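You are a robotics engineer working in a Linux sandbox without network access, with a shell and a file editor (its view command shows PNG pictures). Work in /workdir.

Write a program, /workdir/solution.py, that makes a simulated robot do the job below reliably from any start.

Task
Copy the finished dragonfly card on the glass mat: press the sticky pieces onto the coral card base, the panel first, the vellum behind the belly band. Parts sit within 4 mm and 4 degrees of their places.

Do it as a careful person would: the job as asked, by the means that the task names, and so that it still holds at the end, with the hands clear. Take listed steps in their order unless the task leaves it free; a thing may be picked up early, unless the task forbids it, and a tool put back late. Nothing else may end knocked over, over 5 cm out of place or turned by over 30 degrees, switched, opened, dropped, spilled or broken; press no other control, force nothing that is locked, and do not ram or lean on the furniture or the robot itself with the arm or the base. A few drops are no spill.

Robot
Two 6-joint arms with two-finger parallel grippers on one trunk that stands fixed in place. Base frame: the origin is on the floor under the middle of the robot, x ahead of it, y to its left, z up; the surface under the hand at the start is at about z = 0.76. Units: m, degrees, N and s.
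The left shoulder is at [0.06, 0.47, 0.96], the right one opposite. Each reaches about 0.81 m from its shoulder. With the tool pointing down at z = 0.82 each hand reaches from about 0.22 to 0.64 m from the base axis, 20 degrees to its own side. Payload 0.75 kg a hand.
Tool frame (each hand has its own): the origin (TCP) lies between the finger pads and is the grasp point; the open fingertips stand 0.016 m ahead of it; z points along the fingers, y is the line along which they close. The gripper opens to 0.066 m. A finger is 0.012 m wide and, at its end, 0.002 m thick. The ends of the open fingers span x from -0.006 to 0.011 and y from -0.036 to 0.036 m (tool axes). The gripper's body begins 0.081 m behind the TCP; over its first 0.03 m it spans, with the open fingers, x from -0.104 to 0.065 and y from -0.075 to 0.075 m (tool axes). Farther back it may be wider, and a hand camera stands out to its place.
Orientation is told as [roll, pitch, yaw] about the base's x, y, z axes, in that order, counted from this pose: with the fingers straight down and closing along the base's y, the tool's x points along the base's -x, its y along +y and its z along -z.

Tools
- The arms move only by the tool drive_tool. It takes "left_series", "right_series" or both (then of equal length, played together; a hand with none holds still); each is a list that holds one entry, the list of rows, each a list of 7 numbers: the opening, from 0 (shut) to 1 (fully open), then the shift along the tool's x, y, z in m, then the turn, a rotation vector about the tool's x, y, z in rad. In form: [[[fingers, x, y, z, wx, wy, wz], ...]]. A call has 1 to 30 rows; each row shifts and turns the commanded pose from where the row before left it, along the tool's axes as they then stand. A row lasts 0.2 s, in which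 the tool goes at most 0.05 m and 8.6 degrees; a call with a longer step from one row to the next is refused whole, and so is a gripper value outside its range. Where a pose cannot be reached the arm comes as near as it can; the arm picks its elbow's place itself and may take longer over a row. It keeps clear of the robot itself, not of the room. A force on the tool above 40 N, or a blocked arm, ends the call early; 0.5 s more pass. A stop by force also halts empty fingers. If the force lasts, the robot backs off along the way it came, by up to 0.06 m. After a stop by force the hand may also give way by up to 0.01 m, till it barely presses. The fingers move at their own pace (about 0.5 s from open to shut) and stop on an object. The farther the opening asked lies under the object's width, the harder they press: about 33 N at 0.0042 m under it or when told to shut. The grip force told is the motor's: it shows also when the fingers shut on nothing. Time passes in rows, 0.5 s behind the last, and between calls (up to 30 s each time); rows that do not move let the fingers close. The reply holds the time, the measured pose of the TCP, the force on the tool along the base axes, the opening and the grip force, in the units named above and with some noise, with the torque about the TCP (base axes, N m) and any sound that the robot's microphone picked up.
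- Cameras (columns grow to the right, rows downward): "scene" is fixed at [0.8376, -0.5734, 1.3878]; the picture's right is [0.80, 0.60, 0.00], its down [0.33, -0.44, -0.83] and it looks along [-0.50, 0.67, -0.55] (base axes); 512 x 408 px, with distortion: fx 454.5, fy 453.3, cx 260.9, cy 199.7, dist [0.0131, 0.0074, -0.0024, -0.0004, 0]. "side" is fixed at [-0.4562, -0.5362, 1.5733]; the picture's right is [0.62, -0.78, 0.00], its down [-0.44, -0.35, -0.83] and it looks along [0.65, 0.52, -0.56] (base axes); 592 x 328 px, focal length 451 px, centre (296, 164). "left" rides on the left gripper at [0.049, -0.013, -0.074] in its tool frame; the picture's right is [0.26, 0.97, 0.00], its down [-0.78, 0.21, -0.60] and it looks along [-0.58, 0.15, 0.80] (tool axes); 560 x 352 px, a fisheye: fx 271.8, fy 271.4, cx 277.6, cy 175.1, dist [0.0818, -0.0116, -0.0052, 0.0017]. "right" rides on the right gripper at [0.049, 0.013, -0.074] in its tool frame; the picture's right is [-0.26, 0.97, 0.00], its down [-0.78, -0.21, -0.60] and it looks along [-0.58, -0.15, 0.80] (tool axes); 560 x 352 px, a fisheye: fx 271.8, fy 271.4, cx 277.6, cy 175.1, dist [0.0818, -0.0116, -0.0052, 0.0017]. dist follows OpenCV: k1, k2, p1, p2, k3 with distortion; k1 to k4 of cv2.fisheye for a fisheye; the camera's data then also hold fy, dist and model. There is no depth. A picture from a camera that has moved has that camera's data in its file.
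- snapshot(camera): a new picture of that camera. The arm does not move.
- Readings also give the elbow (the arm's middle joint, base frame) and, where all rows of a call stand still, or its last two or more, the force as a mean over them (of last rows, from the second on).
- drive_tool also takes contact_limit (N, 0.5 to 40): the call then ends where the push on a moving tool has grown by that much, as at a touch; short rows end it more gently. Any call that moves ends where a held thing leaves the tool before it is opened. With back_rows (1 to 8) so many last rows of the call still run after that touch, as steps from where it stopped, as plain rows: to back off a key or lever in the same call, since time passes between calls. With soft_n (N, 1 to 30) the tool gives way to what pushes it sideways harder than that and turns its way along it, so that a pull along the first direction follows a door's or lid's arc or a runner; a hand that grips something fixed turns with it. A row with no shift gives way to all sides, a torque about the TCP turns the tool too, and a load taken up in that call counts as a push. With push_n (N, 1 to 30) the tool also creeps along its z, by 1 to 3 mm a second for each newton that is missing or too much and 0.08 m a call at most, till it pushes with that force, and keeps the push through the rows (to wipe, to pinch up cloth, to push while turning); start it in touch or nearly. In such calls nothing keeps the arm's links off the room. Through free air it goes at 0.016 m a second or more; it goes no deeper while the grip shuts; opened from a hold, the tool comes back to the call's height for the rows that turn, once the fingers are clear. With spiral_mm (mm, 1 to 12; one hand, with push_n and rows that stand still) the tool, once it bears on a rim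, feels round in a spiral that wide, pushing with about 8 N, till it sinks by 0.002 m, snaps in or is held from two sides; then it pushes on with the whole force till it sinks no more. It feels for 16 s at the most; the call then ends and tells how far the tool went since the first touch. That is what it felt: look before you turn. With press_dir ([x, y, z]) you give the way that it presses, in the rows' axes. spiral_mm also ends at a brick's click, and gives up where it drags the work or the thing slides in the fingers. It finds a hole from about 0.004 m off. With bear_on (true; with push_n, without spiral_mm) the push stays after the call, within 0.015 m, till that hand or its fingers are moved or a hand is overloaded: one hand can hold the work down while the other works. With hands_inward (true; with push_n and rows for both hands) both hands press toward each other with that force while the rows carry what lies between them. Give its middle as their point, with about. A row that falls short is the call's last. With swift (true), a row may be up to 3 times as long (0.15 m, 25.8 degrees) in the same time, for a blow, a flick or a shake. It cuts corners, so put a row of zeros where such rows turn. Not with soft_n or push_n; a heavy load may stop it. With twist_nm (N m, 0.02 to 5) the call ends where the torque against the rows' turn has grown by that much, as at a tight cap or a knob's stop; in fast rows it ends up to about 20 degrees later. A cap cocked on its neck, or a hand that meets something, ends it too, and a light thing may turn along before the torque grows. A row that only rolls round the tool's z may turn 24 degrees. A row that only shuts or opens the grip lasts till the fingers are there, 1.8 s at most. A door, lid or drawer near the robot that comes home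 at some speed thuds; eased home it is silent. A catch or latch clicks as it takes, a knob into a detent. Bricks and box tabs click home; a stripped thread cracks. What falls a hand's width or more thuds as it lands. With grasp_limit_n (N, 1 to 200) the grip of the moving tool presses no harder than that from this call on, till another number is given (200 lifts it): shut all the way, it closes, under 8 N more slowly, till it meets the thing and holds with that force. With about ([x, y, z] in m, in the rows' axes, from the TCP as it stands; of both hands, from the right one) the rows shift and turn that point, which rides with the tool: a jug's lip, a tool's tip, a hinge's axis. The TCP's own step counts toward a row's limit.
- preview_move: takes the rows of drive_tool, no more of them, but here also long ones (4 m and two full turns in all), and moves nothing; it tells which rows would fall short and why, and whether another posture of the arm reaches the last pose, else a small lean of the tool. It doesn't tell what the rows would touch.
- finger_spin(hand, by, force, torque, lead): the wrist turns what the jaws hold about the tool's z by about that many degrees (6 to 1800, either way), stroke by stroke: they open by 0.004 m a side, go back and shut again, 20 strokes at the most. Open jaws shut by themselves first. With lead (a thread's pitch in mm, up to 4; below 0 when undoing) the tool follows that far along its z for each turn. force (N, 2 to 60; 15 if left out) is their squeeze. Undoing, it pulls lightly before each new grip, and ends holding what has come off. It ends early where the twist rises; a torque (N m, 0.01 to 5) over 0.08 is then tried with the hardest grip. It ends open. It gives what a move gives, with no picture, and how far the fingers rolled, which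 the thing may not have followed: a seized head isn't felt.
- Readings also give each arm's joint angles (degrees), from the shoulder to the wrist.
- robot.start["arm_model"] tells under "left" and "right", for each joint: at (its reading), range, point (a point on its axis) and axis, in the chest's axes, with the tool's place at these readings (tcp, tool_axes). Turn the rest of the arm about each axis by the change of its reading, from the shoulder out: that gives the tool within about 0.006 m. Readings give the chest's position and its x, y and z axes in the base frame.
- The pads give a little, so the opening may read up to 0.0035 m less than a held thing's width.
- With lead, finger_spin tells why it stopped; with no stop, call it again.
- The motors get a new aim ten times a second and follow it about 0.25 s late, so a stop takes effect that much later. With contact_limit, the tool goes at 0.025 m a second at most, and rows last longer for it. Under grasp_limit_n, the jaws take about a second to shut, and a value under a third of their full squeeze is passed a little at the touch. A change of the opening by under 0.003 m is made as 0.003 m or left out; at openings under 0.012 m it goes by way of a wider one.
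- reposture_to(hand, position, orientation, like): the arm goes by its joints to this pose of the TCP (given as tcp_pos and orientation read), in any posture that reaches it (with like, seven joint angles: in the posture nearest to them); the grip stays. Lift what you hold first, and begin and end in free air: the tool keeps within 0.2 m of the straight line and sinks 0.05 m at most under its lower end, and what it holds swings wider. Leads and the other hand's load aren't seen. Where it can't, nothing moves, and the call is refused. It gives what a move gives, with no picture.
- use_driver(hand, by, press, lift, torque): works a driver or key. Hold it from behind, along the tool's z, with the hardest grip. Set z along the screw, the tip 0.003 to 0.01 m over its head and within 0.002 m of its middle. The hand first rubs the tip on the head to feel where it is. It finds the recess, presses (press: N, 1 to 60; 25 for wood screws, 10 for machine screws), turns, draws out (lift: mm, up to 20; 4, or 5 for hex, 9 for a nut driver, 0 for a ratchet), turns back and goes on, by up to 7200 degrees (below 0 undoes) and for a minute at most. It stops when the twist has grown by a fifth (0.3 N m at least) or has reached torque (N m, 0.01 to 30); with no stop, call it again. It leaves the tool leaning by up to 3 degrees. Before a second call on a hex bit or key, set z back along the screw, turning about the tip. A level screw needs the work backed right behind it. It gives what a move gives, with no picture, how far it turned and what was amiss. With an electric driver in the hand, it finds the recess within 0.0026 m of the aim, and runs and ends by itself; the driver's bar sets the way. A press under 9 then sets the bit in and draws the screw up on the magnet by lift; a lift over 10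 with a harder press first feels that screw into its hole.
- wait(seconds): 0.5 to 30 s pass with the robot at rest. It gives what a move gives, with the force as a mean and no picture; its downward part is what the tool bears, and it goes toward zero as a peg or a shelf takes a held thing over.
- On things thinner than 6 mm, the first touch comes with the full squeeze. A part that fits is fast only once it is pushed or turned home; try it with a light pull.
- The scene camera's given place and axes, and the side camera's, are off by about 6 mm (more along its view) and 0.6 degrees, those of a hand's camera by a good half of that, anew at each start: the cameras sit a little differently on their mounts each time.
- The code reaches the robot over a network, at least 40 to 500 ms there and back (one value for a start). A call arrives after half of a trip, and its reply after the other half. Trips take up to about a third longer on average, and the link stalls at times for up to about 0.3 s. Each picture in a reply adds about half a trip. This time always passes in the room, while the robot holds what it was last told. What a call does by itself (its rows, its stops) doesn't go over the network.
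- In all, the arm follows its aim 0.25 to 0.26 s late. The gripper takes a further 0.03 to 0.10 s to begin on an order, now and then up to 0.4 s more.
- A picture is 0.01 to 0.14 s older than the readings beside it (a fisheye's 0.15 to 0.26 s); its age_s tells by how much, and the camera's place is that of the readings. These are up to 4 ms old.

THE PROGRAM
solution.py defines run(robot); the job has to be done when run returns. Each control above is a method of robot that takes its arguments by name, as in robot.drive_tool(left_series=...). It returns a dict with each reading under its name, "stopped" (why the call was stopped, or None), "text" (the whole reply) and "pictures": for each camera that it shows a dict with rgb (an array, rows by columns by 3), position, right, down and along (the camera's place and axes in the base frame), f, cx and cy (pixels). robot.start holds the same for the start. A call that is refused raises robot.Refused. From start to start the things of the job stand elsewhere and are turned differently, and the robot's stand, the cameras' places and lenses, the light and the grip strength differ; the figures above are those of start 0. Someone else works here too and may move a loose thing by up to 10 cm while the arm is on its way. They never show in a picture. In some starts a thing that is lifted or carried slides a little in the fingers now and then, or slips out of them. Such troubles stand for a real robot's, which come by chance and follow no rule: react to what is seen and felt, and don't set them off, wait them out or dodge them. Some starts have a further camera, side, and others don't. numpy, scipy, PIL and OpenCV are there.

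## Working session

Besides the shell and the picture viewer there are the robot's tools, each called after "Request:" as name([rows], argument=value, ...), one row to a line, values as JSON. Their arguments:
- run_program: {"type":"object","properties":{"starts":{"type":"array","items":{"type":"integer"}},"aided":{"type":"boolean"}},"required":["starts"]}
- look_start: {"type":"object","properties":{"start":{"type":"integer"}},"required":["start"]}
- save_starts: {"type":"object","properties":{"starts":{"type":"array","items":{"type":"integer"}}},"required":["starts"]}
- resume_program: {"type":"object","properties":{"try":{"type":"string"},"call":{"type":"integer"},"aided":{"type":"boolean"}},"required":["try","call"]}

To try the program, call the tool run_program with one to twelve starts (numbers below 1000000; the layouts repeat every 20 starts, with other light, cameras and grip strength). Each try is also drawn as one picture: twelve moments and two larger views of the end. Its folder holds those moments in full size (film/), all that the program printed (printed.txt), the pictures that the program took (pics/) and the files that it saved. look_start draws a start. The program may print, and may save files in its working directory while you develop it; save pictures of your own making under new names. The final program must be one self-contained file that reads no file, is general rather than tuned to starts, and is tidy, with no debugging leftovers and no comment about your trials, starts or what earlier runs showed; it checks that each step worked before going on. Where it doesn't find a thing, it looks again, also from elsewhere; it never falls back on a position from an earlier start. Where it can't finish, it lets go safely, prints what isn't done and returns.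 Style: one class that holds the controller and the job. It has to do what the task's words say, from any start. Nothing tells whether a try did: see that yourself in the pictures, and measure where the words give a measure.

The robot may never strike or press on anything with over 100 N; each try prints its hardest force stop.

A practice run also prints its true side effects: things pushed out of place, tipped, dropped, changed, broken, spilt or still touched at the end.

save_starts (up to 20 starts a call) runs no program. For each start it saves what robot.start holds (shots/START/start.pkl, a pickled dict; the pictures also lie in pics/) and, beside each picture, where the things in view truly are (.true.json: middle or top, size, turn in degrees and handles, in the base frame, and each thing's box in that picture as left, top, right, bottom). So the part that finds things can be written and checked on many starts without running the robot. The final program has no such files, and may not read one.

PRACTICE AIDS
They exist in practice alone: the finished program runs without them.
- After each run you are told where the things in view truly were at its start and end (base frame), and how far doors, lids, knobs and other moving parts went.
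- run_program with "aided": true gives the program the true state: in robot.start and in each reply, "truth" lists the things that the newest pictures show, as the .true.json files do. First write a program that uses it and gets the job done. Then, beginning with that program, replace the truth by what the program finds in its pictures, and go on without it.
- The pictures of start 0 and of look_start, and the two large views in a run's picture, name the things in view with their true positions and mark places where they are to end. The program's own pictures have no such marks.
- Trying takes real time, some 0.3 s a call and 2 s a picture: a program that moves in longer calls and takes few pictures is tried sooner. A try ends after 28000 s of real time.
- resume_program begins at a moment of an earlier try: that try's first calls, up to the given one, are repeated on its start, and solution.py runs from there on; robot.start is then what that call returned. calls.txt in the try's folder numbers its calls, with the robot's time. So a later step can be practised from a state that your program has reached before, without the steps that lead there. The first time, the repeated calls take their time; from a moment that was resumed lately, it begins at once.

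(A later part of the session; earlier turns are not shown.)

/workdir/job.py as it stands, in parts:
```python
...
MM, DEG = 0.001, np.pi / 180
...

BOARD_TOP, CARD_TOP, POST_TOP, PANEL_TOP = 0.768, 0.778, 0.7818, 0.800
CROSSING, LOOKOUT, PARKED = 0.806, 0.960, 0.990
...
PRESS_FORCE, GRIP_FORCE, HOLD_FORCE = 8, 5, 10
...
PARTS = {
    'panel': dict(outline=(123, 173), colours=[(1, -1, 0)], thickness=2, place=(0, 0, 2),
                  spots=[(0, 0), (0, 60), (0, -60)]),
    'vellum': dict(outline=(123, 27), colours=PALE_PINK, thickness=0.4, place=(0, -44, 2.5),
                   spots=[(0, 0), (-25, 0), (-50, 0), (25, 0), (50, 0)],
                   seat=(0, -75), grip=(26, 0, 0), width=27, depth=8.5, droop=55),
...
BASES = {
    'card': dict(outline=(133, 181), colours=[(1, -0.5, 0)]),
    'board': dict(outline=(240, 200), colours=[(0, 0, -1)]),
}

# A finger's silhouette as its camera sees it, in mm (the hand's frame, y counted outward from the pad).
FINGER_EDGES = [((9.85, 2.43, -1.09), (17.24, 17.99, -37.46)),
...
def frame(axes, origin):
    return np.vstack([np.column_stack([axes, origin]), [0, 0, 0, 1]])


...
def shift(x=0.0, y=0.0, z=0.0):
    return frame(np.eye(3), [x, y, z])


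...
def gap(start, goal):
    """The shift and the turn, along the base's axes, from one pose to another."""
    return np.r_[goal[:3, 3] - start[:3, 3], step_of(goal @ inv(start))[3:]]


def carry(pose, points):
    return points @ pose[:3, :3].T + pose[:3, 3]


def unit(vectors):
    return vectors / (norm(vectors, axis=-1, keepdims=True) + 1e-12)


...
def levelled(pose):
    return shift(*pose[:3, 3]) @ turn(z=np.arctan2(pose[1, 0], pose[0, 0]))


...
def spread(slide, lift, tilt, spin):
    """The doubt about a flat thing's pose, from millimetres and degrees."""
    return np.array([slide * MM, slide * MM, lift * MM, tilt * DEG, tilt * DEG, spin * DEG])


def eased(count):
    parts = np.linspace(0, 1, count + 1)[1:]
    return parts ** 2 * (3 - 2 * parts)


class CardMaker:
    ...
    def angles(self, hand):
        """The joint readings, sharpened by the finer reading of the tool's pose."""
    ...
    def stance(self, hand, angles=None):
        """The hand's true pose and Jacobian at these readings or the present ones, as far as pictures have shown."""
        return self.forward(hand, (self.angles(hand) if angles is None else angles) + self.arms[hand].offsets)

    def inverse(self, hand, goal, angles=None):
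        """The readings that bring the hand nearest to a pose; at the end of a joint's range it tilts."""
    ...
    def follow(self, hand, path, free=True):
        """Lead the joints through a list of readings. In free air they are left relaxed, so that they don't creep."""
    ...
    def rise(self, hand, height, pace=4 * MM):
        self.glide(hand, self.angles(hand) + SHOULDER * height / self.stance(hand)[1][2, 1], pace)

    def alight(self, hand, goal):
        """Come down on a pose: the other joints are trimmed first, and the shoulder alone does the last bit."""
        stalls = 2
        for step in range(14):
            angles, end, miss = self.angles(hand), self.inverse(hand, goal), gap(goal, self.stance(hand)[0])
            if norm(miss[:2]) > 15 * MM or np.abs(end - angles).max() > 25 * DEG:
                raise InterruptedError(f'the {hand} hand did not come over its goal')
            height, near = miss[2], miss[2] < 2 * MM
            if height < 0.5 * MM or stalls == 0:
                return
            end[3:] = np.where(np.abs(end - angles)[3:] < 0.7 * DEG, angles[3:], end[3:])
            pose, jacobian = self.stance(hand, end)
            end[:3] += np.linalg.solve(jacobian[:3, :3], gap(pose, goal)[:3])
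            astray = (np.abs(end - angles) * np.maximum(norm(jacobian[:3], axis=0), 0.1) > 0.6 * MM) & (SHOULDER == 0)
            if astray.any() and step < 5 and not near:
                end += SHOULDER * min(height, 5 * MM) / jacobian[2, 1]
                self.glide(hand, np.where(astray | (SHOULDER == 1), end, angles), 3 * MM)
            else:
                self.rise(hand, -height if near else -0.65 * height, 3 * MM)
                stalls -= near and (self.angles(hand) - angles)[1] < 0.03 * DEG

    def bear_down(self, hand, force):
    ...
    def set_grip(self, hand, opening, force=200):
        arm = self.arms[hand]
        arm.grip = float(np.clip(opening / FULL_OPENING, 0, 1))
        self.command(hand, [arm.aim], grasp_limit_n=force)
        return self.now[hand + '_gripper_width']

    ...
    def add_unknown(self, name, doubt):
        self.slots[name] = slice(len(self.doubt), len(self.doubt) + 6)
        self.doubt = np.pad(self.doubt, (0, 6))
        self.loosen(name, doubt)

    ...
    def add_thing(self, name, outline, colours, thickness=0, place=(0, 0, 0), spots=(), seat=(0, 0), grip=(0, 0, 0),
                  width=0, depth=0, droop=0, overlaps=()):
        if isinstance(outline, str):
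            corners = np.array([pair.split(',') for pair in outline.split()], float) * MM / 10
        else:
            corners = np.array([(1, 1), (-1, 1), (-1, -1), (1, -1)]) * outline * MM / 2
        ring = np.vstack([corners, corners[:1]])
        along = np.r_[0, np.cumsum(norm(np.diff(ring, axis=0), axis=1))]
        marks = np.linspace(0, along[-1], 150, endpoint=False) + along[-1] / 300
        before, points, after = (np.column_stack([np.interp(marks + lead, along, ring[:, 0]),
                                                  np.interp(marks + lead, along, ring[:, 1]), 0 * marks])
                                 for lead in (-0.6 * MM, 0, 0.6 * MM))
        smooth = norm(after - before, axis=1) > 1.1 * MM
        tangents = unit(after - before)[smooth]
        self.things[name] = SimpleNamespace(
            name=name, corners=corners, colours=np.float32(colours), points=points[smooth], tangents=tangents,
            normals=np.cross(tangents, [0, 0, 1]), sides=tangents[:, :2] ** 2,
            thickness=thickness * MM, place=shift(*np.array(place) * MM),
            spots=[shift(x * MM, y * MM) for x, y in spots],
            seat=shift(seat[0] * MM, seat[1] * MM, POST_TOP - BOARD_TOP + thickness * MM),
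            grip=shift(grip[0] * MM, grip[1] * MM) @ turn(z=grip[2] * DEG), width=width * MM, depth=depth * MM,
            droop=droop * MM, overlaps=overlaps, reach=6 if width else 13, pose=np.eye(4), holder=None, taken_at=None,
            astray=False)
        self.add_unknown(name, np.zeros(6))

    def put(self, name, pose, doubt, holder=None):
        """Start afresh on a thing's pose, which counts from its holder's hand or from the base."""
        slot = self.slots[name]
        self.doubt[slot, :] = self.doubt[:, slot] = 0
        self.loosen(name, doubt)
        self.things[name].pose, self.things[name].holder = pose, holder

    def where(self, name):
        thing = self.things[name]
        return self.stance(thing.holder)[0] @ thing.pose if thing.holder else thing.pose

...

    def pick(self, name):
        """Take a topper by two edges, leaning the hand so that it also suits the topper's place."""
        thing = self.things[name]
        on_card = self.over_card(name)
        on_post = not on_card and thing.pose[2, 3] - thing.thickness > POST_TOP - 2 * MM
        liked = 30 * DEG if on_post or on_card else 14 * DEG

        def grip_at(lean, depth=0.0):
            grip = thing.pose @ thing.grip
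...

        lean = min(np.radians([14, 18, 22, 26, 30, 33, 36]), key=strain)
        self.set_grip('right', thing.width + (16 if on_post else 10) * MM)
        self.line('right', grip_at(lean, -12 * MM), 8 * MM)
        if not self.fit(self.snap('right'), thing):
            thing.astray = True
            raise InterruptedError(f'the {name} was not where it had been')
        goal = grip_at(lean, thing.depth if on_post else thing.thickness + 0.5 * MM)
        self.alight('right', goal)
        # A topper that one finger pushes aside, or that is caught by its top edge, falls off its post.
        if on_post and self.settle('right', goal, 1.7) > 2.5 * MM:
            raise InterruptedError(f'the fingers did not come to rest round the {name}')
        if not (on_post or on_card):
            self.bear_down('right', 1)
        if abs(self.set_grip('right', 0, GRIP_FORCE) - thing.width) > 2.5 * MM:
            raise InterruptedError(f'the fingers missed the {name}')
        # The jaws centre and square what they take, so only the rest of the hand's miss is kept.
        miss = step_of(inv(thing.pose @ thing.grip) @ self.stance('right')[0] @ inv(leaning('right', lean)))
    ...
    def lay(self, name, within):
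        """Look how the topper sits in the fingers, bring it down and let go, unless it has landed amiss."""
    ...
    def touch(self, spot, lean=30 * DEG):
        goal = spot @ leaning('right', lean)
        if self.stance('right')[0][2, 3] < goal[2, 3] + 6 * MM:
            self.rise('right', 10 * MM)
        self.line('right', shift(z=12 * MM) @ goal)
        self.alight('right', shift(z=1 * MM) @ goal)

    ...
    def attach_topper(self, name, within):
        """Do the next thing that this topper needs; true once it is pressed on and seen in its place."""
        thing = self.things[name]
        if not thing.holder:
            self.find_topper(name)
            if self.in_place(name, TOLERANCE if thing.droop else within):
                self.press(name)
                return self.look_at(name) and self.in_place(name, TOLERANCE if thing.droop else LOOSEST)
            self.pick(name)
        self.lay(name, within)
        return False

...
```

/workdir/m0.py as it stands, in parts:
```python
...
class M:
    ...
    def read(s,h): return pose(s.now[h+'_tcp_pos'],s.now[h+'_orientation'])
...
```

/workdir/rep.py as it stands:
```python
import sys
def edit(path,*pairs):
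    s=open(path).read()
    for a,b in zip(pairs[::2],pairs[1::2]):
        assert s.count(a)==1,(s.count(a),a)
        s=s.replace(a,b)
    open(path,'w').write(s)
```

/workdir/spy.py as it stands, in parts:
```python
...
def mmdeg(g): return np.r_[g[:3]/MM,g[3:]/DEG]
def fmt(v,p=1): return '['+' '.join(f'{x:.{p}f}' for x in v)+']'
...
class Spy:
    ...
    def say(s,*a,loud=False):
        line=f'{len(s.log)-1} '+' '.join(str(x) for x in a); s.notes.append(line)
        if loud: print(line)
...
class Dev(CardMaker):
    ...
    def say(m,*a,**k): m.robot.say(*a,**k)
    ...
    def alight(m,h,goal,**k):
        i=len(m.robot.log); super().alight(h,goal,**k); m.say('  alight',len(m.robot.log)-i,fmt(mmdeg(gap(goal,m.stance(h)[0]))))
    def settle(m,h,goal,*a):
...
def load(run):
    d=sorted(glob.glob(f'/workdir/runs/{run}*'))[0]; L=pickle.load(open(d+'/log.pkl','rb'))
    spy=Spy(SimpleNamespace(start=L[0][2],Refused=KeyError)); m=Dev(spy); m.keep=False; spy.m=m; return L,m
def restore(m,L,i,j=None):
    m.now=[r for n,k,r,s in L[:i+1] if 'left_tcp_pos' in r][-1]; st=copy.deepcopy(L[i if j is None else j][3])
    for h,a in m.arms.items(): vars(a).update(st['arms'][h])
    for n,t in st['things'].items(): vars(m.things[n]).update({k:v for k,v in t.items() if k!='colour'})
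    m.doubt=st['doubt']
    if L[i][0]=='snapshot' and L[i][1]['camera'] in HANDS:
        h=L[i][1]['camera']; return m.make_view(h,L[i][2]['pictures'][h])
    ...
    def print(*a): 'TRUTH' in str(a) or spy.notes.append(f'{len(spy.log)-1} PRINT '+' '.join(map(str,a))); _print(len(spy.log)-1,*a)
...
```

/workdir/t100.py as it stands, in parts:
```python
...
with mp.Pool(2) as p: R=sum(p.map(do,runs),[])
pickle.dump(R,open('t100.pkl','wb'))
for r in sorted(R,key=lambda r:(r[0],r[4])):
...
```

```bash
cd /workdir && cat > t101.py <<'EOF'
exec(open('job.py').read()); exec(open('spy.py').read())
import re,multiprocessing as mp,os,sys
def do(run):
    L,m=load(run); N=open(f'runs/{run}/notes.txt').read().split('\n'); out=[]; ctx=''
    for k,l in enumerate(N):
        w=l.split()
        if len(w)>1 and w[1] in('pick','lay','press','lay_panel'): ctx=' '.join(w[1:3])
        if len(w)>1 and w[1]=='alight':
            i=int(w[0]); n=int(w[2]); h=float(l.split('[')[1].split()[2]); zs=[]
            hand=[kk for kk in L[i][1] if kk.endswith('_series')][0][:-7] if n else 'right'
            for j in range(i-n,i+1):
                restore(m,L,j,i); zs.append(m.stance(hand)[0][2,3]*1e3)
            zs=np.array(zs)-zs[-1]+h
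            out.append((run,i,ctx,zs))
    return out
runs=[d[5:] for a in sys.argv[1:] for d in sorted(glob.glob(f'runs/{a}*')) if os.path.exists(d+'/log.pkl')]
with mp.Pool(2) as p: R=sum(p.map(do,runs),[])
import collections
C=collections.Counter()
for r in R:
    z=r[3]; st=(z[:-1]>2)&(z[:-1]-z[1:]<0.25); best=cur=0
    for s in st: cur=cur+1 if s else 0; best=max(best,cur)
    C[best,bool(z[-1]>2)]+=1
    if z[-1]>2 or best>=3: print(r[0],r[1],r[2],fmt(z))
print(sorted(C.items()))
EOF
python t101.py 060 058; python t101.py 061 | tail -42; python - <<'EOF'
import json,glob
for f in sorted(glob.glob('/workdir/shots/*/pics/*scene.true.json'))[:3]:
    for t in json.load(open(f)) if isinstance(json.load(open(f)),list) else json.load(open(f)).get('things'):
        if t['name'] in ('card platform','topper board','coral card base','glass mat'): print({k:v for k,v in t.items() if k!='box'})
EOF
```

```text
060_start112 46 lay_panel t=78 [5.0 5.6 5.4 5.4 2.5 0.8 0.3]
060_start112 69 lay_panel t=118 [5.3 5.1 4.7 4.7 4.9 4.7 0.7 -0.2]
060_start112 112 press panel [10.4 3.9 3.3 4.1 4.8 5.3 2.8 1.6 -0.5]
060_start112 217 press vellum [11.9 4.4 4.6 4.7 4.7 2.3 -0.3]
060_start113 74 press panel [12.3 5.0 5.0 5.5 5.5 5.6 1.3 1.3 0.1]
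060_start113 149 press vellum [13.0 3.8 3.8 3.6 4.3 4.6 1.9 -0.4]
060_start113 180 press vellum [10.4 4.8 5.2 5.3 5.6 4.9 1.2 -0.2]
060_start113 361 lay small [9.1 4.0 5.6 5.4 5.5 5.5 2.3 1.8 -0.2]
060_start113 378 press small [11.2 3.3 3.7 3.9 4.1 4.2 3.0 0.8 0.5 0.0]
060_start113 416 lay butterfly [9.2 2.9 3.7 3.9 4.0 1.6 0.8 0.1]
060_start114 43 lay_panel t=76 [4.1 4.4 4.7 4.8 0.7 1.3 -1.0]
060_start114 187 press vellum [12.5 3.7 2.6 2.7 3.0 3.5 1.4 -0.3]
060_start114 247 press band [9.8 6.7 4.4 4.6 4.6 4.6 1.5 0.2]
060_start114 281 pick large [18.2 3.9 4.0 4.0 5.1 6.2 1.2 0.0]
060_start114 352 press label [11.0 3.4 4.2 5.1 5.5 6.7 1.6 -0.7]
060_start114 446 lay butterfly [7.9 3.9 5.5 5.6 5.4 5.6 1.8 -0.7]
060_start115 57 lay_panel t=87 [5.3 3.9 3.4 4.9 5.2 5.4 2.3 1.5 -0.3]
060_start115 188 press vellum [11.9 2.2 3.5 3.8 5.1 5.3 3.9 1.3 -0.4]
060_start115 271 pick large [16.5 4.5 3.8 4.6 4.8 4.9 5.3 2.2 -0.1]
060_start115 314 pick label [17.4 3.3 3.0 4.1 4.1 4.1 0.7 0.0]
060_start115 329 lay label [8.8 6.1 5.2 5.0 5.4 7.2 1.3 1.9 0.8]
060_start115 441 press butterfly [10.2 3.1 4.7 6.2 9.1 4.7 -0.5]
060_start116 85 press panel [12.5 2.8 3.2 3.3 4.2 0.8 0.2]
060_start116 119 pick vellum [19.4 4.9 4.6 4.9 5.1 5.8 5.0 2.7 1.3 -0.1]
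060_start116 254 press band [10.8 3.8 3.6 3.8 4.3 5.1 2.0 0.8 0.4]
060_start117 369 pick small [16.9 4.9 5.1 5.3 7.1 5.6 0.6 0.4]
060_start117 384 lay small [9.1 3.1 5.7 5.7 6.1 4.9 2.8 1.3 -0.4]
060_start118 57 lay_panel t=74 [16.5 4.7 4.9 5.2 5.3 5.3 2.6 2.3 -0.9]
060_start118 147 press vellum [9.6 5.0 5.3 5.6 5.8 3.9 0.3]
060_start118 217 lay band [9.6 4.2 5.2 5.7 6.0 1.9 -0.6]
060_start118 254 press band [11.8 4.6 3.2 3.5 3.6 3.7 1.1 0.2]
060_start118 274 pick large [18.4 4.0 4.3 4.3 4.6 2.2 1.1 0.2]
060_start118 365 pick small [17.2 6.0 3.5 3.5 3.4 3.8 3.2 -0.4]
060_start119 291 press large [11.0 3.7 2.2 3.0 4.6 5.1 5.4 4.6 -0.4]
060_start119 400 pick butterfly [19.5 5.5 4.6 4.7 4.5 4.5 4.4 2.2 0.9 0.1]
060_start120 337 pick label [18.2 4.0 4.8 5.0 4.7 3.8 1.4 -0.6]
060_start121 225 lay band [8.9 4.1 4.3 4.4 4.2 -0.7]
060_start121 264 press band [10.9 3.9 2.2 3.0 3.7 4.6 1.7 0.2]
060_start121 330 pick label [17.3 4.4 4.5 4.6 5.9 4.8 2.1 -0.3]
060_start121 444 press small [9.5 5.7 3.8 5.1 5.4 6.1 0.7 1.3 0.5]
060_start121 493 press butterfly [2.3 5.7 6.7 7.5 -0.2]
060_start122 204 pick band [16.3 5.4 4.7 4.7 5.1 5.6 2.3 0.8 -1.1]
060_start122 233 press band [10.2 3.1 4.4 4.7 4.4 5.0 2.8 0.8 -0.1]
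060_start122 317 pick label [16.6 5.7 5.7 5.5 5.5 5.6 1.7 0.0]
060_start123 78 press panel [11.3 3.7 3.9 4.7 4.8 4.2 1.0 0.7 1.1]
060_start123 99 press panel [11.2 6.4 4.1 4.0 4.4 5.0 2.8 0.2]
060_start123 149 press vellum [10.8 4.1 4.4 4.9 5.3 5.4 1.8 -0.1]
060_start123 259 press band [11.7 5.0 3.6 3.8 4.8 6.2 2.1 0.8 0.2]
060_start123 289 lay large [9.9 4.8 5.0 5.8 5.6 3.6 1.1 0.3]
058_start3 50 lay_panel t=77 [5.5 6.4 3.6 3.6 3.8 4.1 2.8 0.4]
058_start3 126 pick vellum [19.5 4.2 3.9 3.7 3.8 3.6 2.1 1.2 0.6 0.3]
058_start3 171 press vellum [10.3 4.9 3.7 4.5 4.8 5.4 2.8 0.0]
058_start3 222 pick band [14.9 5.9 5.2 5.4 6.1 6.2 2.4 -0.5]
058_start3 287 pick large [17.9 5.2 5.7 5.6 5.4 4.7 2.7 -0.1]
058_start3 414 press label [10.5 3.5 4.1 4.6 4.8 4.5 1.8 0.1]
058_start3 446 lay small [9.2 4.7 5.4 5.4 9.9 4.2 1.1 0.7 0.0]
058_start3 482 pick butterfly [16.9 3.6 3.6 4.9 5.0 5.8 4.5 1.3 1.0 0.1]
058_start49 56 lay_panel t=100 [5.1 4.3 4.4 5.1 5.9 3.5 1.7 -1.0]
058_start49 360 pick label [17.1 4.7 4.7 5.1 5.4 1.2 1.5 0.5]
058_start50 116 pick vellum [20.5 5.1 4.9 5.2 5.4 4.5 2.3 1.7 -0.2]
058_start50 276 pick large [15.5 3.9 3.8 4.0 4.1 4.2 1.3 0.8 0.6 0.1]
058_start50 303 lay large [9.6 3.5 3.3 3.9 5.6 5.2 1.4 0.6 -0.1]
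058_start50 355 pick label [14.7 4.0 3.8 3.7 4.0 4.7 2.8 0.3]
058_start50 432 press small [11.5 4.7 4.5 5.5 6.5 6.1 2.9 0.2]
058_start54 206 press vellum [10.5 3.2 3.6 4.9 5.1 1.4 0.1]
058_start54 227 press vellum [12.3 4.4 3.6 4.0 4.6 4.5 0.9 -0.5]
058_start54 239 press vellum [11.7 5.5 4.9 5.0 5.3 6.1 1.8 -0.1]
058_start54 273 lay band [9.3 4.2 4.4 4.4 4.4 4.8 2.7 -0.5]
058_start54 288 press band [12.0 4.9 2.5 2.6 2.8 4.3 1.5 0.0]
058_start54 310 press band [12.1 3.2 3.9 4.2 4.9 3.8 1.7 -0.2]
058_start54 329 pick large [15.0 5.5 5.4 5.1 5.3 1.8 -0.6]
058_start54 411 lay label [10.0 2.2 3.3 3.0 3.3 3.6 0.6 0.5 -1.0]
058_start54 472 press small [12.2 2.6 2.6 2.8 3.2 2.9 2.3 0.7 0.1]
058_start54 524 press butterfly [10.8 3.2 3.3 3.5 4.8 4.3 1.9 0.2]
058_start55 93 press panel [13.1 3.2 3.4 3.5 3.8 4.4 0.0]
058_start55 134 pick vellum [20.1 4.1 5.0 5.1 5.1 5.1 5.0 1.0 -0.5]
058_start55 189 press vellum [12.3 2.0 3.9 5.3 5.2 3.2 1.7 -0.7]
058_start55 295 pick large [14.8 6.2 2.8 3.1 3.4 3.5 1.6 0.9 0.6 0.2]
058_start55 371 pick label [17.4 3.6 3.4 3.4 4.0 4.0 2.8 1.3 1.2 1.2 1.2 1.2 1.1]
058_start55 420 pick small [18.5 4.6 4.3 4.1 4.4 3.9 0.4]
058_start56 154 pick vellum [22.4 4.1 3.9 4.3 4.2 4.1 4.2 1.0 0.4]
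058_start56 327 lay large [8.6 5.1 5.4 5.7 5.9 4.3 0.9 -0.1]
058_start56 364 pick label [16.0 3.6 4.1 4.3 4.7 5.0 3.0 0.7 -1.3]
058_start56 388 pick label [14.6 4.8 5.1 5.4 5.6 3.7 3.7 0.8 0.0]
058_start56 496 lay butterfly [7.4 2.6 3.1 3.1 6.9 6.6 3.0 1.8 -0.5]
058_start57 53 lay_panel t=82 [5.3 4.1 4.1 4.8 4.5 2.5 0.2]
058_start57 63 lay_panel t=82 [5.5 5.3 5.4 5.7 1.4 -1.0]
058_start57 82 press panel [8.8 3.3 4.5 5.4 6.1 5.9 0.0]
058_start57 110 press panel [18.9 4.0 4.2 4.9 6.2 5.1 3.0 0.1]
058_start57 152 pick vellum [21.8 4.6 4.3 4.4 4.5 4.8 2.1 2.0 0.1]
058_start57 238 pick band [17.1 5.9 4.6 4.9 4.8 5.0 1.3 1.5 -0.5]
058_start57 300 pick large [16.9 4.6 5.1 5.5 5.3 3.9 1.8 0.4]
058_start57 438 pick small [14.2 5.4 3.9 4.1 4.4 4.4 3.8 4.1 2.1 1.5 -1.2]
058_start57 487 pick butterfly [18.8 4.4 4.3 4.8 4.8 4.9 5.3 2.1 0.8 0.6 -0.1]
058_start58 209 pick band [14.9 5.1 5.3 5.5 5.4 2.4 0.8 -0.7]
058_start58 272 pick large [17.0 4.1 4.8 4.9 5.0 6.0 2.2 0.9 -0.1]
058_start58 423 lay label [10.2 4.9 5.4 7.4 3.7 4.8 3.7 3.7 3.5 3.4 3.5 3.7 3.5 3.3 3.3]
058_start59 43 lay_panel t=72 [4.9 4.4 4.9 4.9 5.1 4.8 0.8 -0.2]
058_start59 156 press vellum [10.1 5.1 6.1 6.1 7.0 2.1 0.0]
058_start59 444 pick butterfly [16.9 4.7 4.3 4.8 4.9 5.1 4.8 2.0 1.4 -0.5]
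058_start61 177 press vellum [10.7 4.7 3.1 4.3 4.3 4.1 1.9 1.3 1.4 -0.2]
058_start61 207 pick band [15.6 4.7 5.1 5.2 5.9 5.2 1.4 -1.7]
058_start61 256 press band [11.4 3.3 3.4 3.3 3.7 4.5 0.6 0.9 0.2]
058_start61 276 pick large [16.6 4.5 5.2 5.2 5.7 5.8 3.5 -0.2]
058_start61 347 pick label [16.8 4.8 3.5 3.5 3.4 3.2 0.9 1.8 -0.4]
058_start62 112 press panel [11.3 6.7 3.9 4.2 5.3 5.6 2.0 1.3 0.3]
058_start62 154 pick vellum [19.4 5.4 4.6 4.7 5.0 5.3 4.1 1.4 0.7 -0.4]
058_start62 267 lay band [10.2 5.7 5.8 5.8 5.8 2.7 0.6 -0.1]
058_start62 293 press band [11.7 3.4 3.4 4.8 4.8 2.1 2.6 0.8 0.4]
058_start62 324 pick large [16.9 4.8 4.5 5.0 5.3 5.9 1.6 -0.3]
058_start63 173 press vellum [11.4 2.7 3.0 3.7 4.4 4.9 1.0 2.0 -0.2]
058_start63 296 lay large [6.7 2.8 2.7 3.9 7.8 5.2 0.5 -0.1]
058_start63 330 pick label [14.6 3.7 2.7 2.6 3.0 2.9 1.3 0.3]
[((0, False), 174), ((1, False), 260), ((2, False), 152), ((3, False), 80), ((4, False), 29), ((5, False), 3), ((8, True), 1)]
061_start37 417 pick butterfly [17.0 8.3 7.7 7.7 7.4 7.2 6.9 6.3 6.0 5.9 5.1 4.6 3.6 3.2 2.9 2.6]
061_start37 445 pick butterfly [17.2 7.4 8.0 7.0 7.0 7.2 7.3 7.2 7.0 6.7 6.1 5.9 5.5 5.2 4.7 4.7]
061_start37 473 pick butterfly [17.6 7.4 8.0 7.5 7.8 8.0 7.8 6.9 6.5 5.9 5.5 5.4 4.7 4.4 3.9 3.2]
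061_start37 498 pick large [16.3 12.5 12.5 12.6 12.3 12.5 12.6 12.5 12.5 12.4 12.5 12.9 12.8 13.0 12.9]
061_start37 522 pick large [13.6 13.0 13.0 12.9 13.0 13.0 12.8 12.9 12.9 12.9 12.9 12.9 12.9 13.1 13.1]
061_start37 550 pick large [28.3 12.4 12.2 12.2 12.0 12.1 12.0 11.9 11.7 11.8 11.7 11.7 11.8 11.8 11.8]
061_start37 576 pick large [29.2 12.8 12.1 12.0 12.0 11.9 12.0 12.1 12.0 12.0 12.1 12.0 12.0 12.1 12.0]
061_start37 602 pick large [29.3 12.1 12.1 12.1 12.4 12.3 12.3 12.2 12.5 12.2 12.5 12.3 12.4 12.2 12.3]
061_start37 628 pick large [27.8 12.8 12.8 12.4 12.4 12.4 12.2 12.3 12.3 12.2 12.3 12.1 12.2 12.2 12.2]
061_start39 22 pick band [12.6 4.0 4.3 4.5 4.7 3.4 1.0 -0.7]
061_start39 84 pick small [16.8 2.1 2.8 3.1 3.8 3.9 2.6 1.0 -0.2]
061_start39 180 pick label [16.4 4.5 4.0 5.9 5.9 5.6 3.1 2.4 2.2 2.5 2.2 2.2 2.2 2.0 2.1]
061_start39 210 pick label [15.9 4.4 4.7 4.0 3.4 3.1 2.4 2.4 2.3 2.4 2.0 2.4 2.1 2.2 2.1]
061_start39 240 pick label [17.5 3.3 4.0 4.3 2.4 7.5 2.4 2.3 2.3 2.3 2.4 2.2 2.5 1.7 1.8]
061_start39 401 pick large [17.1 5.0 3.8 3.6 4.3 5.8 1.9 -0.5]
061_start42 265 pick butterfly [18.7 9.6 10.1 9.7 9.7 9.7 9.6 9.3 9.3 9.2 9.5 9.2 9.1 8.9 8.9]
061_start42 292 pick butterfly [18.3 11.3 12.1 12.0 12.1 12.0 12.0 12.0 11.9 11.9 11.8 11.8 11.7 11.7 11.7]
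061_start42 320 pick butterfly [17.3 8.1 5.5 5.8 6.0 3.6 11.9 9.5 9.6 9.2 9.2 9.0 8.9 8.9 9.0 8.9]
061_start42 341 pick butterfly [18.8 5.6 5.3 6.1 5.9 8.4 4.8 1.4 -0.8]
061_start42 436 pick large [16.8 4.4 4.5 5.8 6.7 2.8 2.6 2.0 1.9 1.8 1.6]
061_start43 320 pick label [12.7 5.6 3.2 3.1 3.4 3.5 1.4 -0.1]
061_start44 152 pick large [18.5 4.6 4.5 4.8 5.2 3.3 3.1 2.8 2.2 1.8 1.6 1.3 1.1 0.8 0.8]
061_start44 178 pick large [18.2 6.1 3.3 3.4 3.6 3.7 1.4 1.4 1.4 1.3]
061_start44 226 pick butterfly [19.4 13.6 4.1 3.0 4.1 4.9 4.9 2.2 -0.2]
061_start44 311 pick small [17.7 4.7 3.8 3.8 3.6 4.3 1.1 0.4]
061_start44 361 pick label [14.8 14.2 14.0 14.1 14.0 14.2 14.1 13.9 13.9 13.9 13.9 13.8 13.8 13.8 14.2]
061_start44 388 pick label [15.7 15.5 15.1 15.0 15.1 15.0 15.0 14.9 15.0 15.0 15.0 15.1 15.1 15.0 15.0]
061_start44 414 pick label [15.4 15.0 15.5 15.0 15.0 15.1 15.0 15.0 15.0 14.9 14.9 14.9 14.9 14.9 14.8]
061_start44 450 pick label [16.3 13.7 13.6 13.8 13.6 13.6 13.5 13.4 13.4 13.5 13.4 13.5 13.5 13.4 13.5]
061_start44 486 pick label [16.9 11.8 11.7 11.7 11.8 11.7 11.7 11.6 11.8 11.8 11.8 11.9 11.9 11.7 11.6]
061_start44 512 pick label [15.2 14.9 14.8 14.8 14.8 14.6 14.5 14.7 14.7 14.7 14.7 14.7 14.7 14.8 14.4]
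061_start45 41 pick band [16.6 4.7 4.8 5.0 4.8 1.8 -0.9]
061_start46 22 pick band [16.5 3.8 4.4 4.2 4.8 4.7 1.8 -0.7]
061_start46 90 pick butterfly [17.5 6.3 4.2 4.7 5.2 5.8 5.6 2.0 0.4]
061_start46 185 pick large [17.4 4.6 5.7 5.8 5.7 5.4 5.3 5.3 5.4 5.2 5.3 5.0 4.9 5.0 4.9]
061_start46 212 pick large [20.8 2.6 2.8 2.9 3.1 3.5 2.9 3.0 2.9 2.9 2.6 2.7 2.6 2.4 2.5]
061_start46 341 pick label [15.1 12.4 12.3 12.4 12.3 12.3 12.3 12.2 12.2 12.2 12.3 12.3 12.4 12.4 12.4]
061_start46 368 pick label [15.2 12.3 12.3 12.3 12.3 12.3 12.2 12.2 12.2 12.2 12.2 12.3 12.2 12.3 12.4]
061_start46 394 pick label [15.0 12.3 12.2 12.4 12.3 12.4 12.4 12.3 12.4 12.5 12.5 12.6 12.1 12.1 12.3]
061_start46 421 pick label [14.9 12.4 12.7 12.6 12.6 12.6 12.5 12.6 12.5 12.5 12.4 12.5 12.6 12.4 12.3]
061_start46 448 pick label [14.9 12.0 12.3 12.3 12.3 12.2 12.2 12.3 12.2 12.3 12.4 12.3 12.4 12.5 12.5]
[((0, False), 54), ((1, False), 52), ((2, False), 35), ((2, True), 1), ((3, False), 14), ((3, True), 3), ((4, False), 8), ((4, True), 3), ((5, False), 1), ((5, True), 3), ((6, False), 1), ((6, True), 1), ((7, True), 5), ((9, True), 1), ((10, True), 2), ((11, True), 2), ((12, True), 4), ((13, True), 10)]
{'name': 'topper board', 'centre': [0.371, -0.134, 0.771], 'size': [0.24, 0.2, 0.022], 'yaw': -95.0, 'tilt': 0, 'foot_top_z': [0.76, 0.782]}
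{'name': 'coral card base', 'centre': [0.385, 0.1, 0.777], 'size': [0.133, 0.181, 0.002], 'yaw': -90.0, 'tilt': 0, 'foot_top_z': [0.776, 0.778]}
{'name': 'card platform', 'centre': [0.385, 0.1, 0.769], 'size': [0.151, 0.199, 0.017], 'yaw': -90.0, 'tilt': 0, 'foot_top_z': [0.76, 0.777]}
{'name': 'coral card base', 'centre': [0.385, 0.1, 0.777], 'size': [0.133, 0.181, 0.002], 'yaw': -90.0, 'tilt': 0, 'foot_top_z': [0.776, 0.778]}
{'name': 'card platform', 'centre': [0.385, 0.1, 0.769], 'size': [0.151, 0.199, 0.017], 'yaw': -90.0, 'tilt': 0, 'foot_top_z': [0.76, 0.777]}
{'name': 'topper board', 'centre': [0.356, -0.159, 0.771], 'size': [0.24, 0.2, 0.022], 'yaw': -86.0, 'tilt': 0, 'foot_top_z': [0.76, 0.782]}
{'name': 'coral card base', 'centre': [0.385, -0.1, 0.777], 'size': [0.133, 0.181, 0.002], 'yaw': -90.0, 'tilt': 0, 'foot_top_z': [0.776, 0.778]}
{'name': 'card platform', 'centre': [0.385, -0.1, 0.769], 'size': [0.151, 0.199, 0.017], 'yaw': -90.0, 'tilt': 0, 'foot_top_z': [0.76, 0.777]}
{'name': 'topper board', 'centre': [0.358, -0.37, 0.771], 'size': [0.24, 0.2, 0.022], 'yaw': -91.0, 'tilt': 0, 'foot_top_z': [0.76, 0.782]}
```

```bash
cd /workdir && cp job_v13.py job.py && python - <<'EOF'
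from rep import edit
edit('job.py',
"""BOARD_TOP, CARD_TOP, POST_TOP, PANEL_TOP = 0.768, 0.778, 0.7818, 0.800""",
"""MAT_TOP, BOARD_TOP, CARD_TOP, POST_TOP, PANEL_TOP = 0.760, 0.768, 0.778, 0.7818, 0.800""",
"""# A finger's silhouette""",
"""# The posts on the topper board and the platform under the card: x, y, length and width in mm.
POSTS = [(0, -75, 90, 12), (0, -20, 90, 12), (-55, 62, 22, 12), (55, 35, 40, 9), (55.5, 83, 14, 11), (98, -50, 11, 11)]
PLATFORM = (0, 0, 151, 199)

# A finger's silhouette""",
"""def eased(count):""",
"""def block(x, y, length, width):
    \"\"\"Points all over a rectangle that is given in millimetres.\"\"\"
    xs, ys = (middle + np.linspace(-0.5, 0.5, size // 4 + 2) * size for middle, size in ((x, length), (y, width)))
    return np.array(list(product(xs, ys, [0]))) * MM


def eased(count):""",
'''        """Come down on a pose: the other joints are trimmed first, and the shoulder alone does the last bit."""
        stalls = 2
''',
'''        """Come down on a pose, by the shoulder alone once the other joints are trimmed; false if it is held up."""
        arm, slack, stalls = self.arms[hand], self.arms[hand].slack.copy(), {True: 0, False: 0}
''',
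"""            if height < 0.5 * MM or stalls == 0:
                return
""",
"""            if height < 0.5 * MM or stalls[True] == 2 or stalls[False] == 3:
                break
""",
"""                stalls -= near and (self.angles(hand) - angles)[1] < 0.03 * DEG
""",
"""                stalls[near] += (self.angles(hand) - angles)[1] < (0.03 if near else 0.06) * DEG
        if not near:
            arm.slack = slack
        return near
""",
"""            astray=False)
        self.add_unknown(name""",
"""            astray=False, shoves=0)
        self.add_unknown(name""",
"""        self.alight('right', goal)
        # A topper that one""",
"""        if not self.alight('right', goal) and not on_post:
            raise InterruptedError(f'the fingers were held up beside the {name}')
        # A topper that one""",
"""    def pick(self, name):""",
'''    def over_board(self, name):
        return np.all(np.abs((inv(self.where('board')) @ self.where(name))[:2, 3]) < self.things['board'].corners[0])

    def obstacles(self, name):
        """Points on what stands up round a fallen topper: posts, waiting toppers, platform and board."""
        thing, board = self.things[name], self.things['board']
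        points = [carry(board.pose @ shift(z=POST_TOP - BOARD_TOP), block(*post)) for post in POSTS]
        points += [carry(board.pose @ other.seat, other.points) for other in self.things.values()
                   if other.width and other.taken_at is None and other is not thing]
        points.append(carry(self.where('card'), block(*PLATFORM)))
        if not self.over_board(name):
            points.append(carry(board.pose, block(0, 0, *BASES['board']['outline'])))
        return np.vstack(points)

    def way_out(self, name):
        """For a fallen topper that leans or leaves the fingers no room, the shift to a free spot close by."""
        thing, points = self.things[name], self.obstacles(name)
        points = points[norm(points - thing.pose[:3, 3], axis=1) < 0.12]
        grip, body = levelled(thing.pose @ thing.grip), levelled(thing.pose)
        reach = np.array([10 * MM, thing.width / 2 + 10 * MM]), np.abs(thing.corners).max(axis=0)

        def room(way):
            return [(np.abs(carry(inv(shift(*way) @ pose), points)[:, :2]) - half).max(axis=1).min(initial=1)
                    for pose, half in zip((grip, body), reach)]

        def merit(way):
            ends = sum(min(gap, 5 * MM) for gap in room(way))
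            return ends + min(room(way * part)[1] for part in (0.25, 0.5, 0.75)) / 2 - norm(way) / 10

        low = thing.pose[2, 3] - thing.thickness < CARD_TOP - 2 * MM
        if thing.pose[2, 2] > np.cos(24 * DEG) and not (low and room((0, 0))[0] < 0):
            return None
        return max((length * MM * np.array([np.cos(angle), np.sin(angle)])
                    for length, angle in product((12, 18, 24, 32), np.radians(range(0, 360, 15)))), key=merit)

    def draw_out(self, name, way):
        """Put the shut fingertips on a topper and draw it along the ground, where it falls flat."""
        thing = self.things[name]
        spot = frame(levelled(thing.pose @ thing.grip)[:3, :3], (thing.pose @ thing.spots[0])[:3, 3])
        top = (BOARD_TOP if self.over_board(name) else MAT_TOP) + thing.thickness
        thing.shoves += 1
        self.set_grip('right', 0, GRIP_FORCE)
        self.touch(shift(*unit(way) * 2.5 * MM) @ spot, 14 * DEG)
        start = self.stance('right')[0]
        down = top - 3 * MM - start[2, 3]
        path = [self.inverse('right', shift(*way * part ** 2, down * min(1, 2 * part)) @ start)
                for part in np.linspace(0.1, 1, 12)]
        self.follow('right', path, free=False)
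        self.rise('right', 20 * MM)
        self.put(name, shift(*way, top - thing.pose[2, 3]) @ levelled(thing.pose), spread(5, 3, 5, 5))

    def pick(self, name):''',
"""            self.pick(name)
        self.lay(name, within)""",
"""            way = self.way_out(name) if thing.astray and thing.shoves < 4 else None
            if way is not None:
                self.draw_out(name, way)
                return False
            self.pick(name)
        self.lay(name, within)""")
edit('spy.py',"i=len(m.robot.log); super().alight(h,goal,**k); m.say('  alight',len(m.robot.log)-i,fmt(mmdeg(gap(goal,m.stance(h)[0]))))",
 "i=len(m.robot.log); r=super().alight(h,goal,**k); m.say('  alight',len(m.robot.log)-i,fmt(mmdeg(gap(goal,m.stance(h)[0]))),r); return r")
EOF
cat > t102.py <<'EOF'
exec(open('job.py').read()); exec(open('spy.py').read())
import re,os,sys,time
import matplotlib; matplotlib.use('Agg')
EOF
python -c "import matplotlib" 2>&1; cat > t102.py <<'EOF'
exec(open('job.py').read()); exec(open('spy.py').read())
import re,os,sys,time
R=pickle.load(open('t100.pkl','rb')); tiles=[]; cache={}
full={n[:5]:n for n in PARTS}
for r in R:
    if r[3]!=1: continue
    run='061_start'+r[1]
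    if run not in cache: cache[run]=load(run)
    L,m=cache[run]; restore(m,L,r[2]+1); name=full[r[0]]; t=m.things[name]
    m.things['vellum'].taken_at=1
    t0=time.time(); way=m.way_out(name)
    if way is None:
        if r[-1]!='ok': print('no way',r)
        continue
    print(r,fmt(way/MM),'%.2f'%(time.time()-t0))
    im=np.full((200,200,3),255,np.uint8); c=t.pose[:3,3]
    def px(p): return np.int32(np.c_[100-(p[:,1]-c[1])*1400,100-(p[:,0]-c[0])*1400])
    for u in px(m.obstacles(name)): cv2.circle(im,tuple(map(int,u)),2,(0,0,0),-1)
    cv2.polylines(im,[px(carry(t.pose,t.points))],True,(0,0,255),1)
    cv2.polylines(im,[px(carry(shift(*way)@levelled(t.pose),t.points))],True,(0,160,0),1)
    g=shift(*way)@levelled(t.pose@t.grip); h=np.array([10*MM,t.width/2+10*MM,0])
    cv2.polylines(im,[px(carry(g,h*np.array([[1,1,0],[-1,1,0],[-1,-1,0],[1,-1,0]])))],True,(255,0,0),1)
    cv2.putText(im,f'{r[0]} {r[1]} t{r[5]} {r[-1][:14]}',(2,12),0,.4,(200,0,0)); im[-1]=im[:,-1]=128; tiles.append(im)
while len(tiles)%6: tiles.append(tiles[0]*0)
cv2.imwrite('v/a.png',np.vstack([np.hstack(tiles[i:i+6]) for i in range(0,len(tiles),6)]))
EOF
python t102.py
```

```text
Traceback (most recent call last):
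  File "<string>", line 1, in <module>
    import matplotlib
ModuleNotFoundError: No module named 'matplotlib'
('large', '33', 95, 1, 99, 13, 5, 12, 768, '5:1.0', 'the fingers missed the') [12.0 20.8] 0.08
('large', '34', 156, 1, -1, 19, 14, 19, 778, '5:0.1', 'ok') [-6.2 23.2] 0.04
('butte', '34', 220, 1, 28, 40, 8, 43, 777, '4:-0.0', 'ok') [8.3 -30.9] 0.03
('large', '35', 119, 1, 99, 12, 5, 12, 768, '9:0.5', 'ok') [8.5 8.5] 0.10
('label', '35', 207, 1, -3, 50, 50, 61, 773, '10:1.9', 'the fingers missed the') [-32.0 0.0] 0.03
('butte', '36', 102, 1, -7, 25, 22, 39, 775, '', 'the butterfly was not ') [30.9 -8.3] 0.04
('small', '36', 185, 1, 72, 36, 2, 36, 781, '7:-0.4', '197 PRINT 197 TRUTH MO') [0.0 32.0] 0.03
('label', '36', 240, 1, 43, 28, 28, 37, 774, '4:0.5', 'the label did not come') [-24.0 0.0] 0.03
('small', '37', 94, 1, 82, 30, -20, 32, 785, '7:-1.6', 'the fingers missed the') [32.0 0.0] 0.03
('small', '37', 141, 1, 2, 45, -45, 49, 780, '6:0.6', 'the fingers missed the') [32.0 0.0] 0.03
('label', '37', 253, 1, 62, 27, 6, 26, 786, '5:-0.4', 'ok') [-30.9 -8.3] 0.03
('butte', '37', 316, 1, 7, 4, 4, 0, 777, '14:5.2', 'the fingers missed the') [17.4 4.7] 0.03
no way ('label', '39', 163, 1, 0, 7, -6, 0, 788, '14:2.1', 'the fingers did not co')
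no way ('label', '39', 260, 1, 99, 1, 0, 0, 760, '9:0.8', 'the fingers missed the')
('butte', '39', 330, 1, -9, 31, 23, 44, 776, '', 'the butterfly was not ') [32.0 0.0] 0.03
('large', '39', 438, 1, 99, 12, 5, 11, 766, '7:0.3', 'ok') [0.0 32.0] 0.07
('small', '41', 215, 1, 90, 29, -14, 29, 779, '7:0.5', 'the fingers missed the') [12.7 12.7] 0.03
('large', '41', 289, 1, -11, 23, 18, 23, 780, '8:0.1', 'ok') [0.0 32.0] 0.02
('large', '41', 314, 1, 99, 11, 5, 11, 768, '6:-0.2', 'ok') [0.0 18.0] 0.08
no way ('small', '42', 96, 1, 27, 22, -6, 22, 778, '8:-1.1', 'the fingers missed the')
('butte', '42', 248, 1, 99, 19, -13, 18, 767, '14:8.9', 'the fingers missed the') [10.4 -6.0] 0.10
no way ('large', '42', 372, 1, 99, 6, 6, 6, 772, '8:1.4', 'the fingers missed the')
('small', '43', 161, 1, -11, 41, -15, 42, 783, '5:0.3', 'the fingers missed the') [0.0 32.0] 0.03
no way ('large', '44', 90, 1, 99, 6, 5, 6, 773, '8:1.1', 'the fingers missed the')
('butte', '44', 239, 1, 99, 19, 11, 18, 770, '5:0.3', 'ok') [-4.7 17.4] 0.09
('label', '44', 344, 1, 2, 6, -6, 0, 771, '14:14.2', 'the fingers missed the') [-32.0 0.0] 0.02
('small', '45', 255, 1, -5, 29, 9, 31, 780, '8:-1.4', 'ok') [27.7 -16.0] 0.03
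('large', '46', 145, 1, 99, 25, 15, 25, 773, '6:-0.6', 'ok') [3.1 11.6] 0.04
('large', '46', 168, 1, 99, 21, -7, 22, 771, '14:4.9', 'the fingers missed the') [9.0 -15.6] 0.08
('small', '46', 281, 1, 99, 27, -9, 27, 771, '6:-0.4', 'ok') [0.0 32.0] 0.08
('label', '46', 324, 1, 4, 4, -4, 0, 770, '14:12.4', 'the fingers missed the') [-32.0 0.0] 0.02
```

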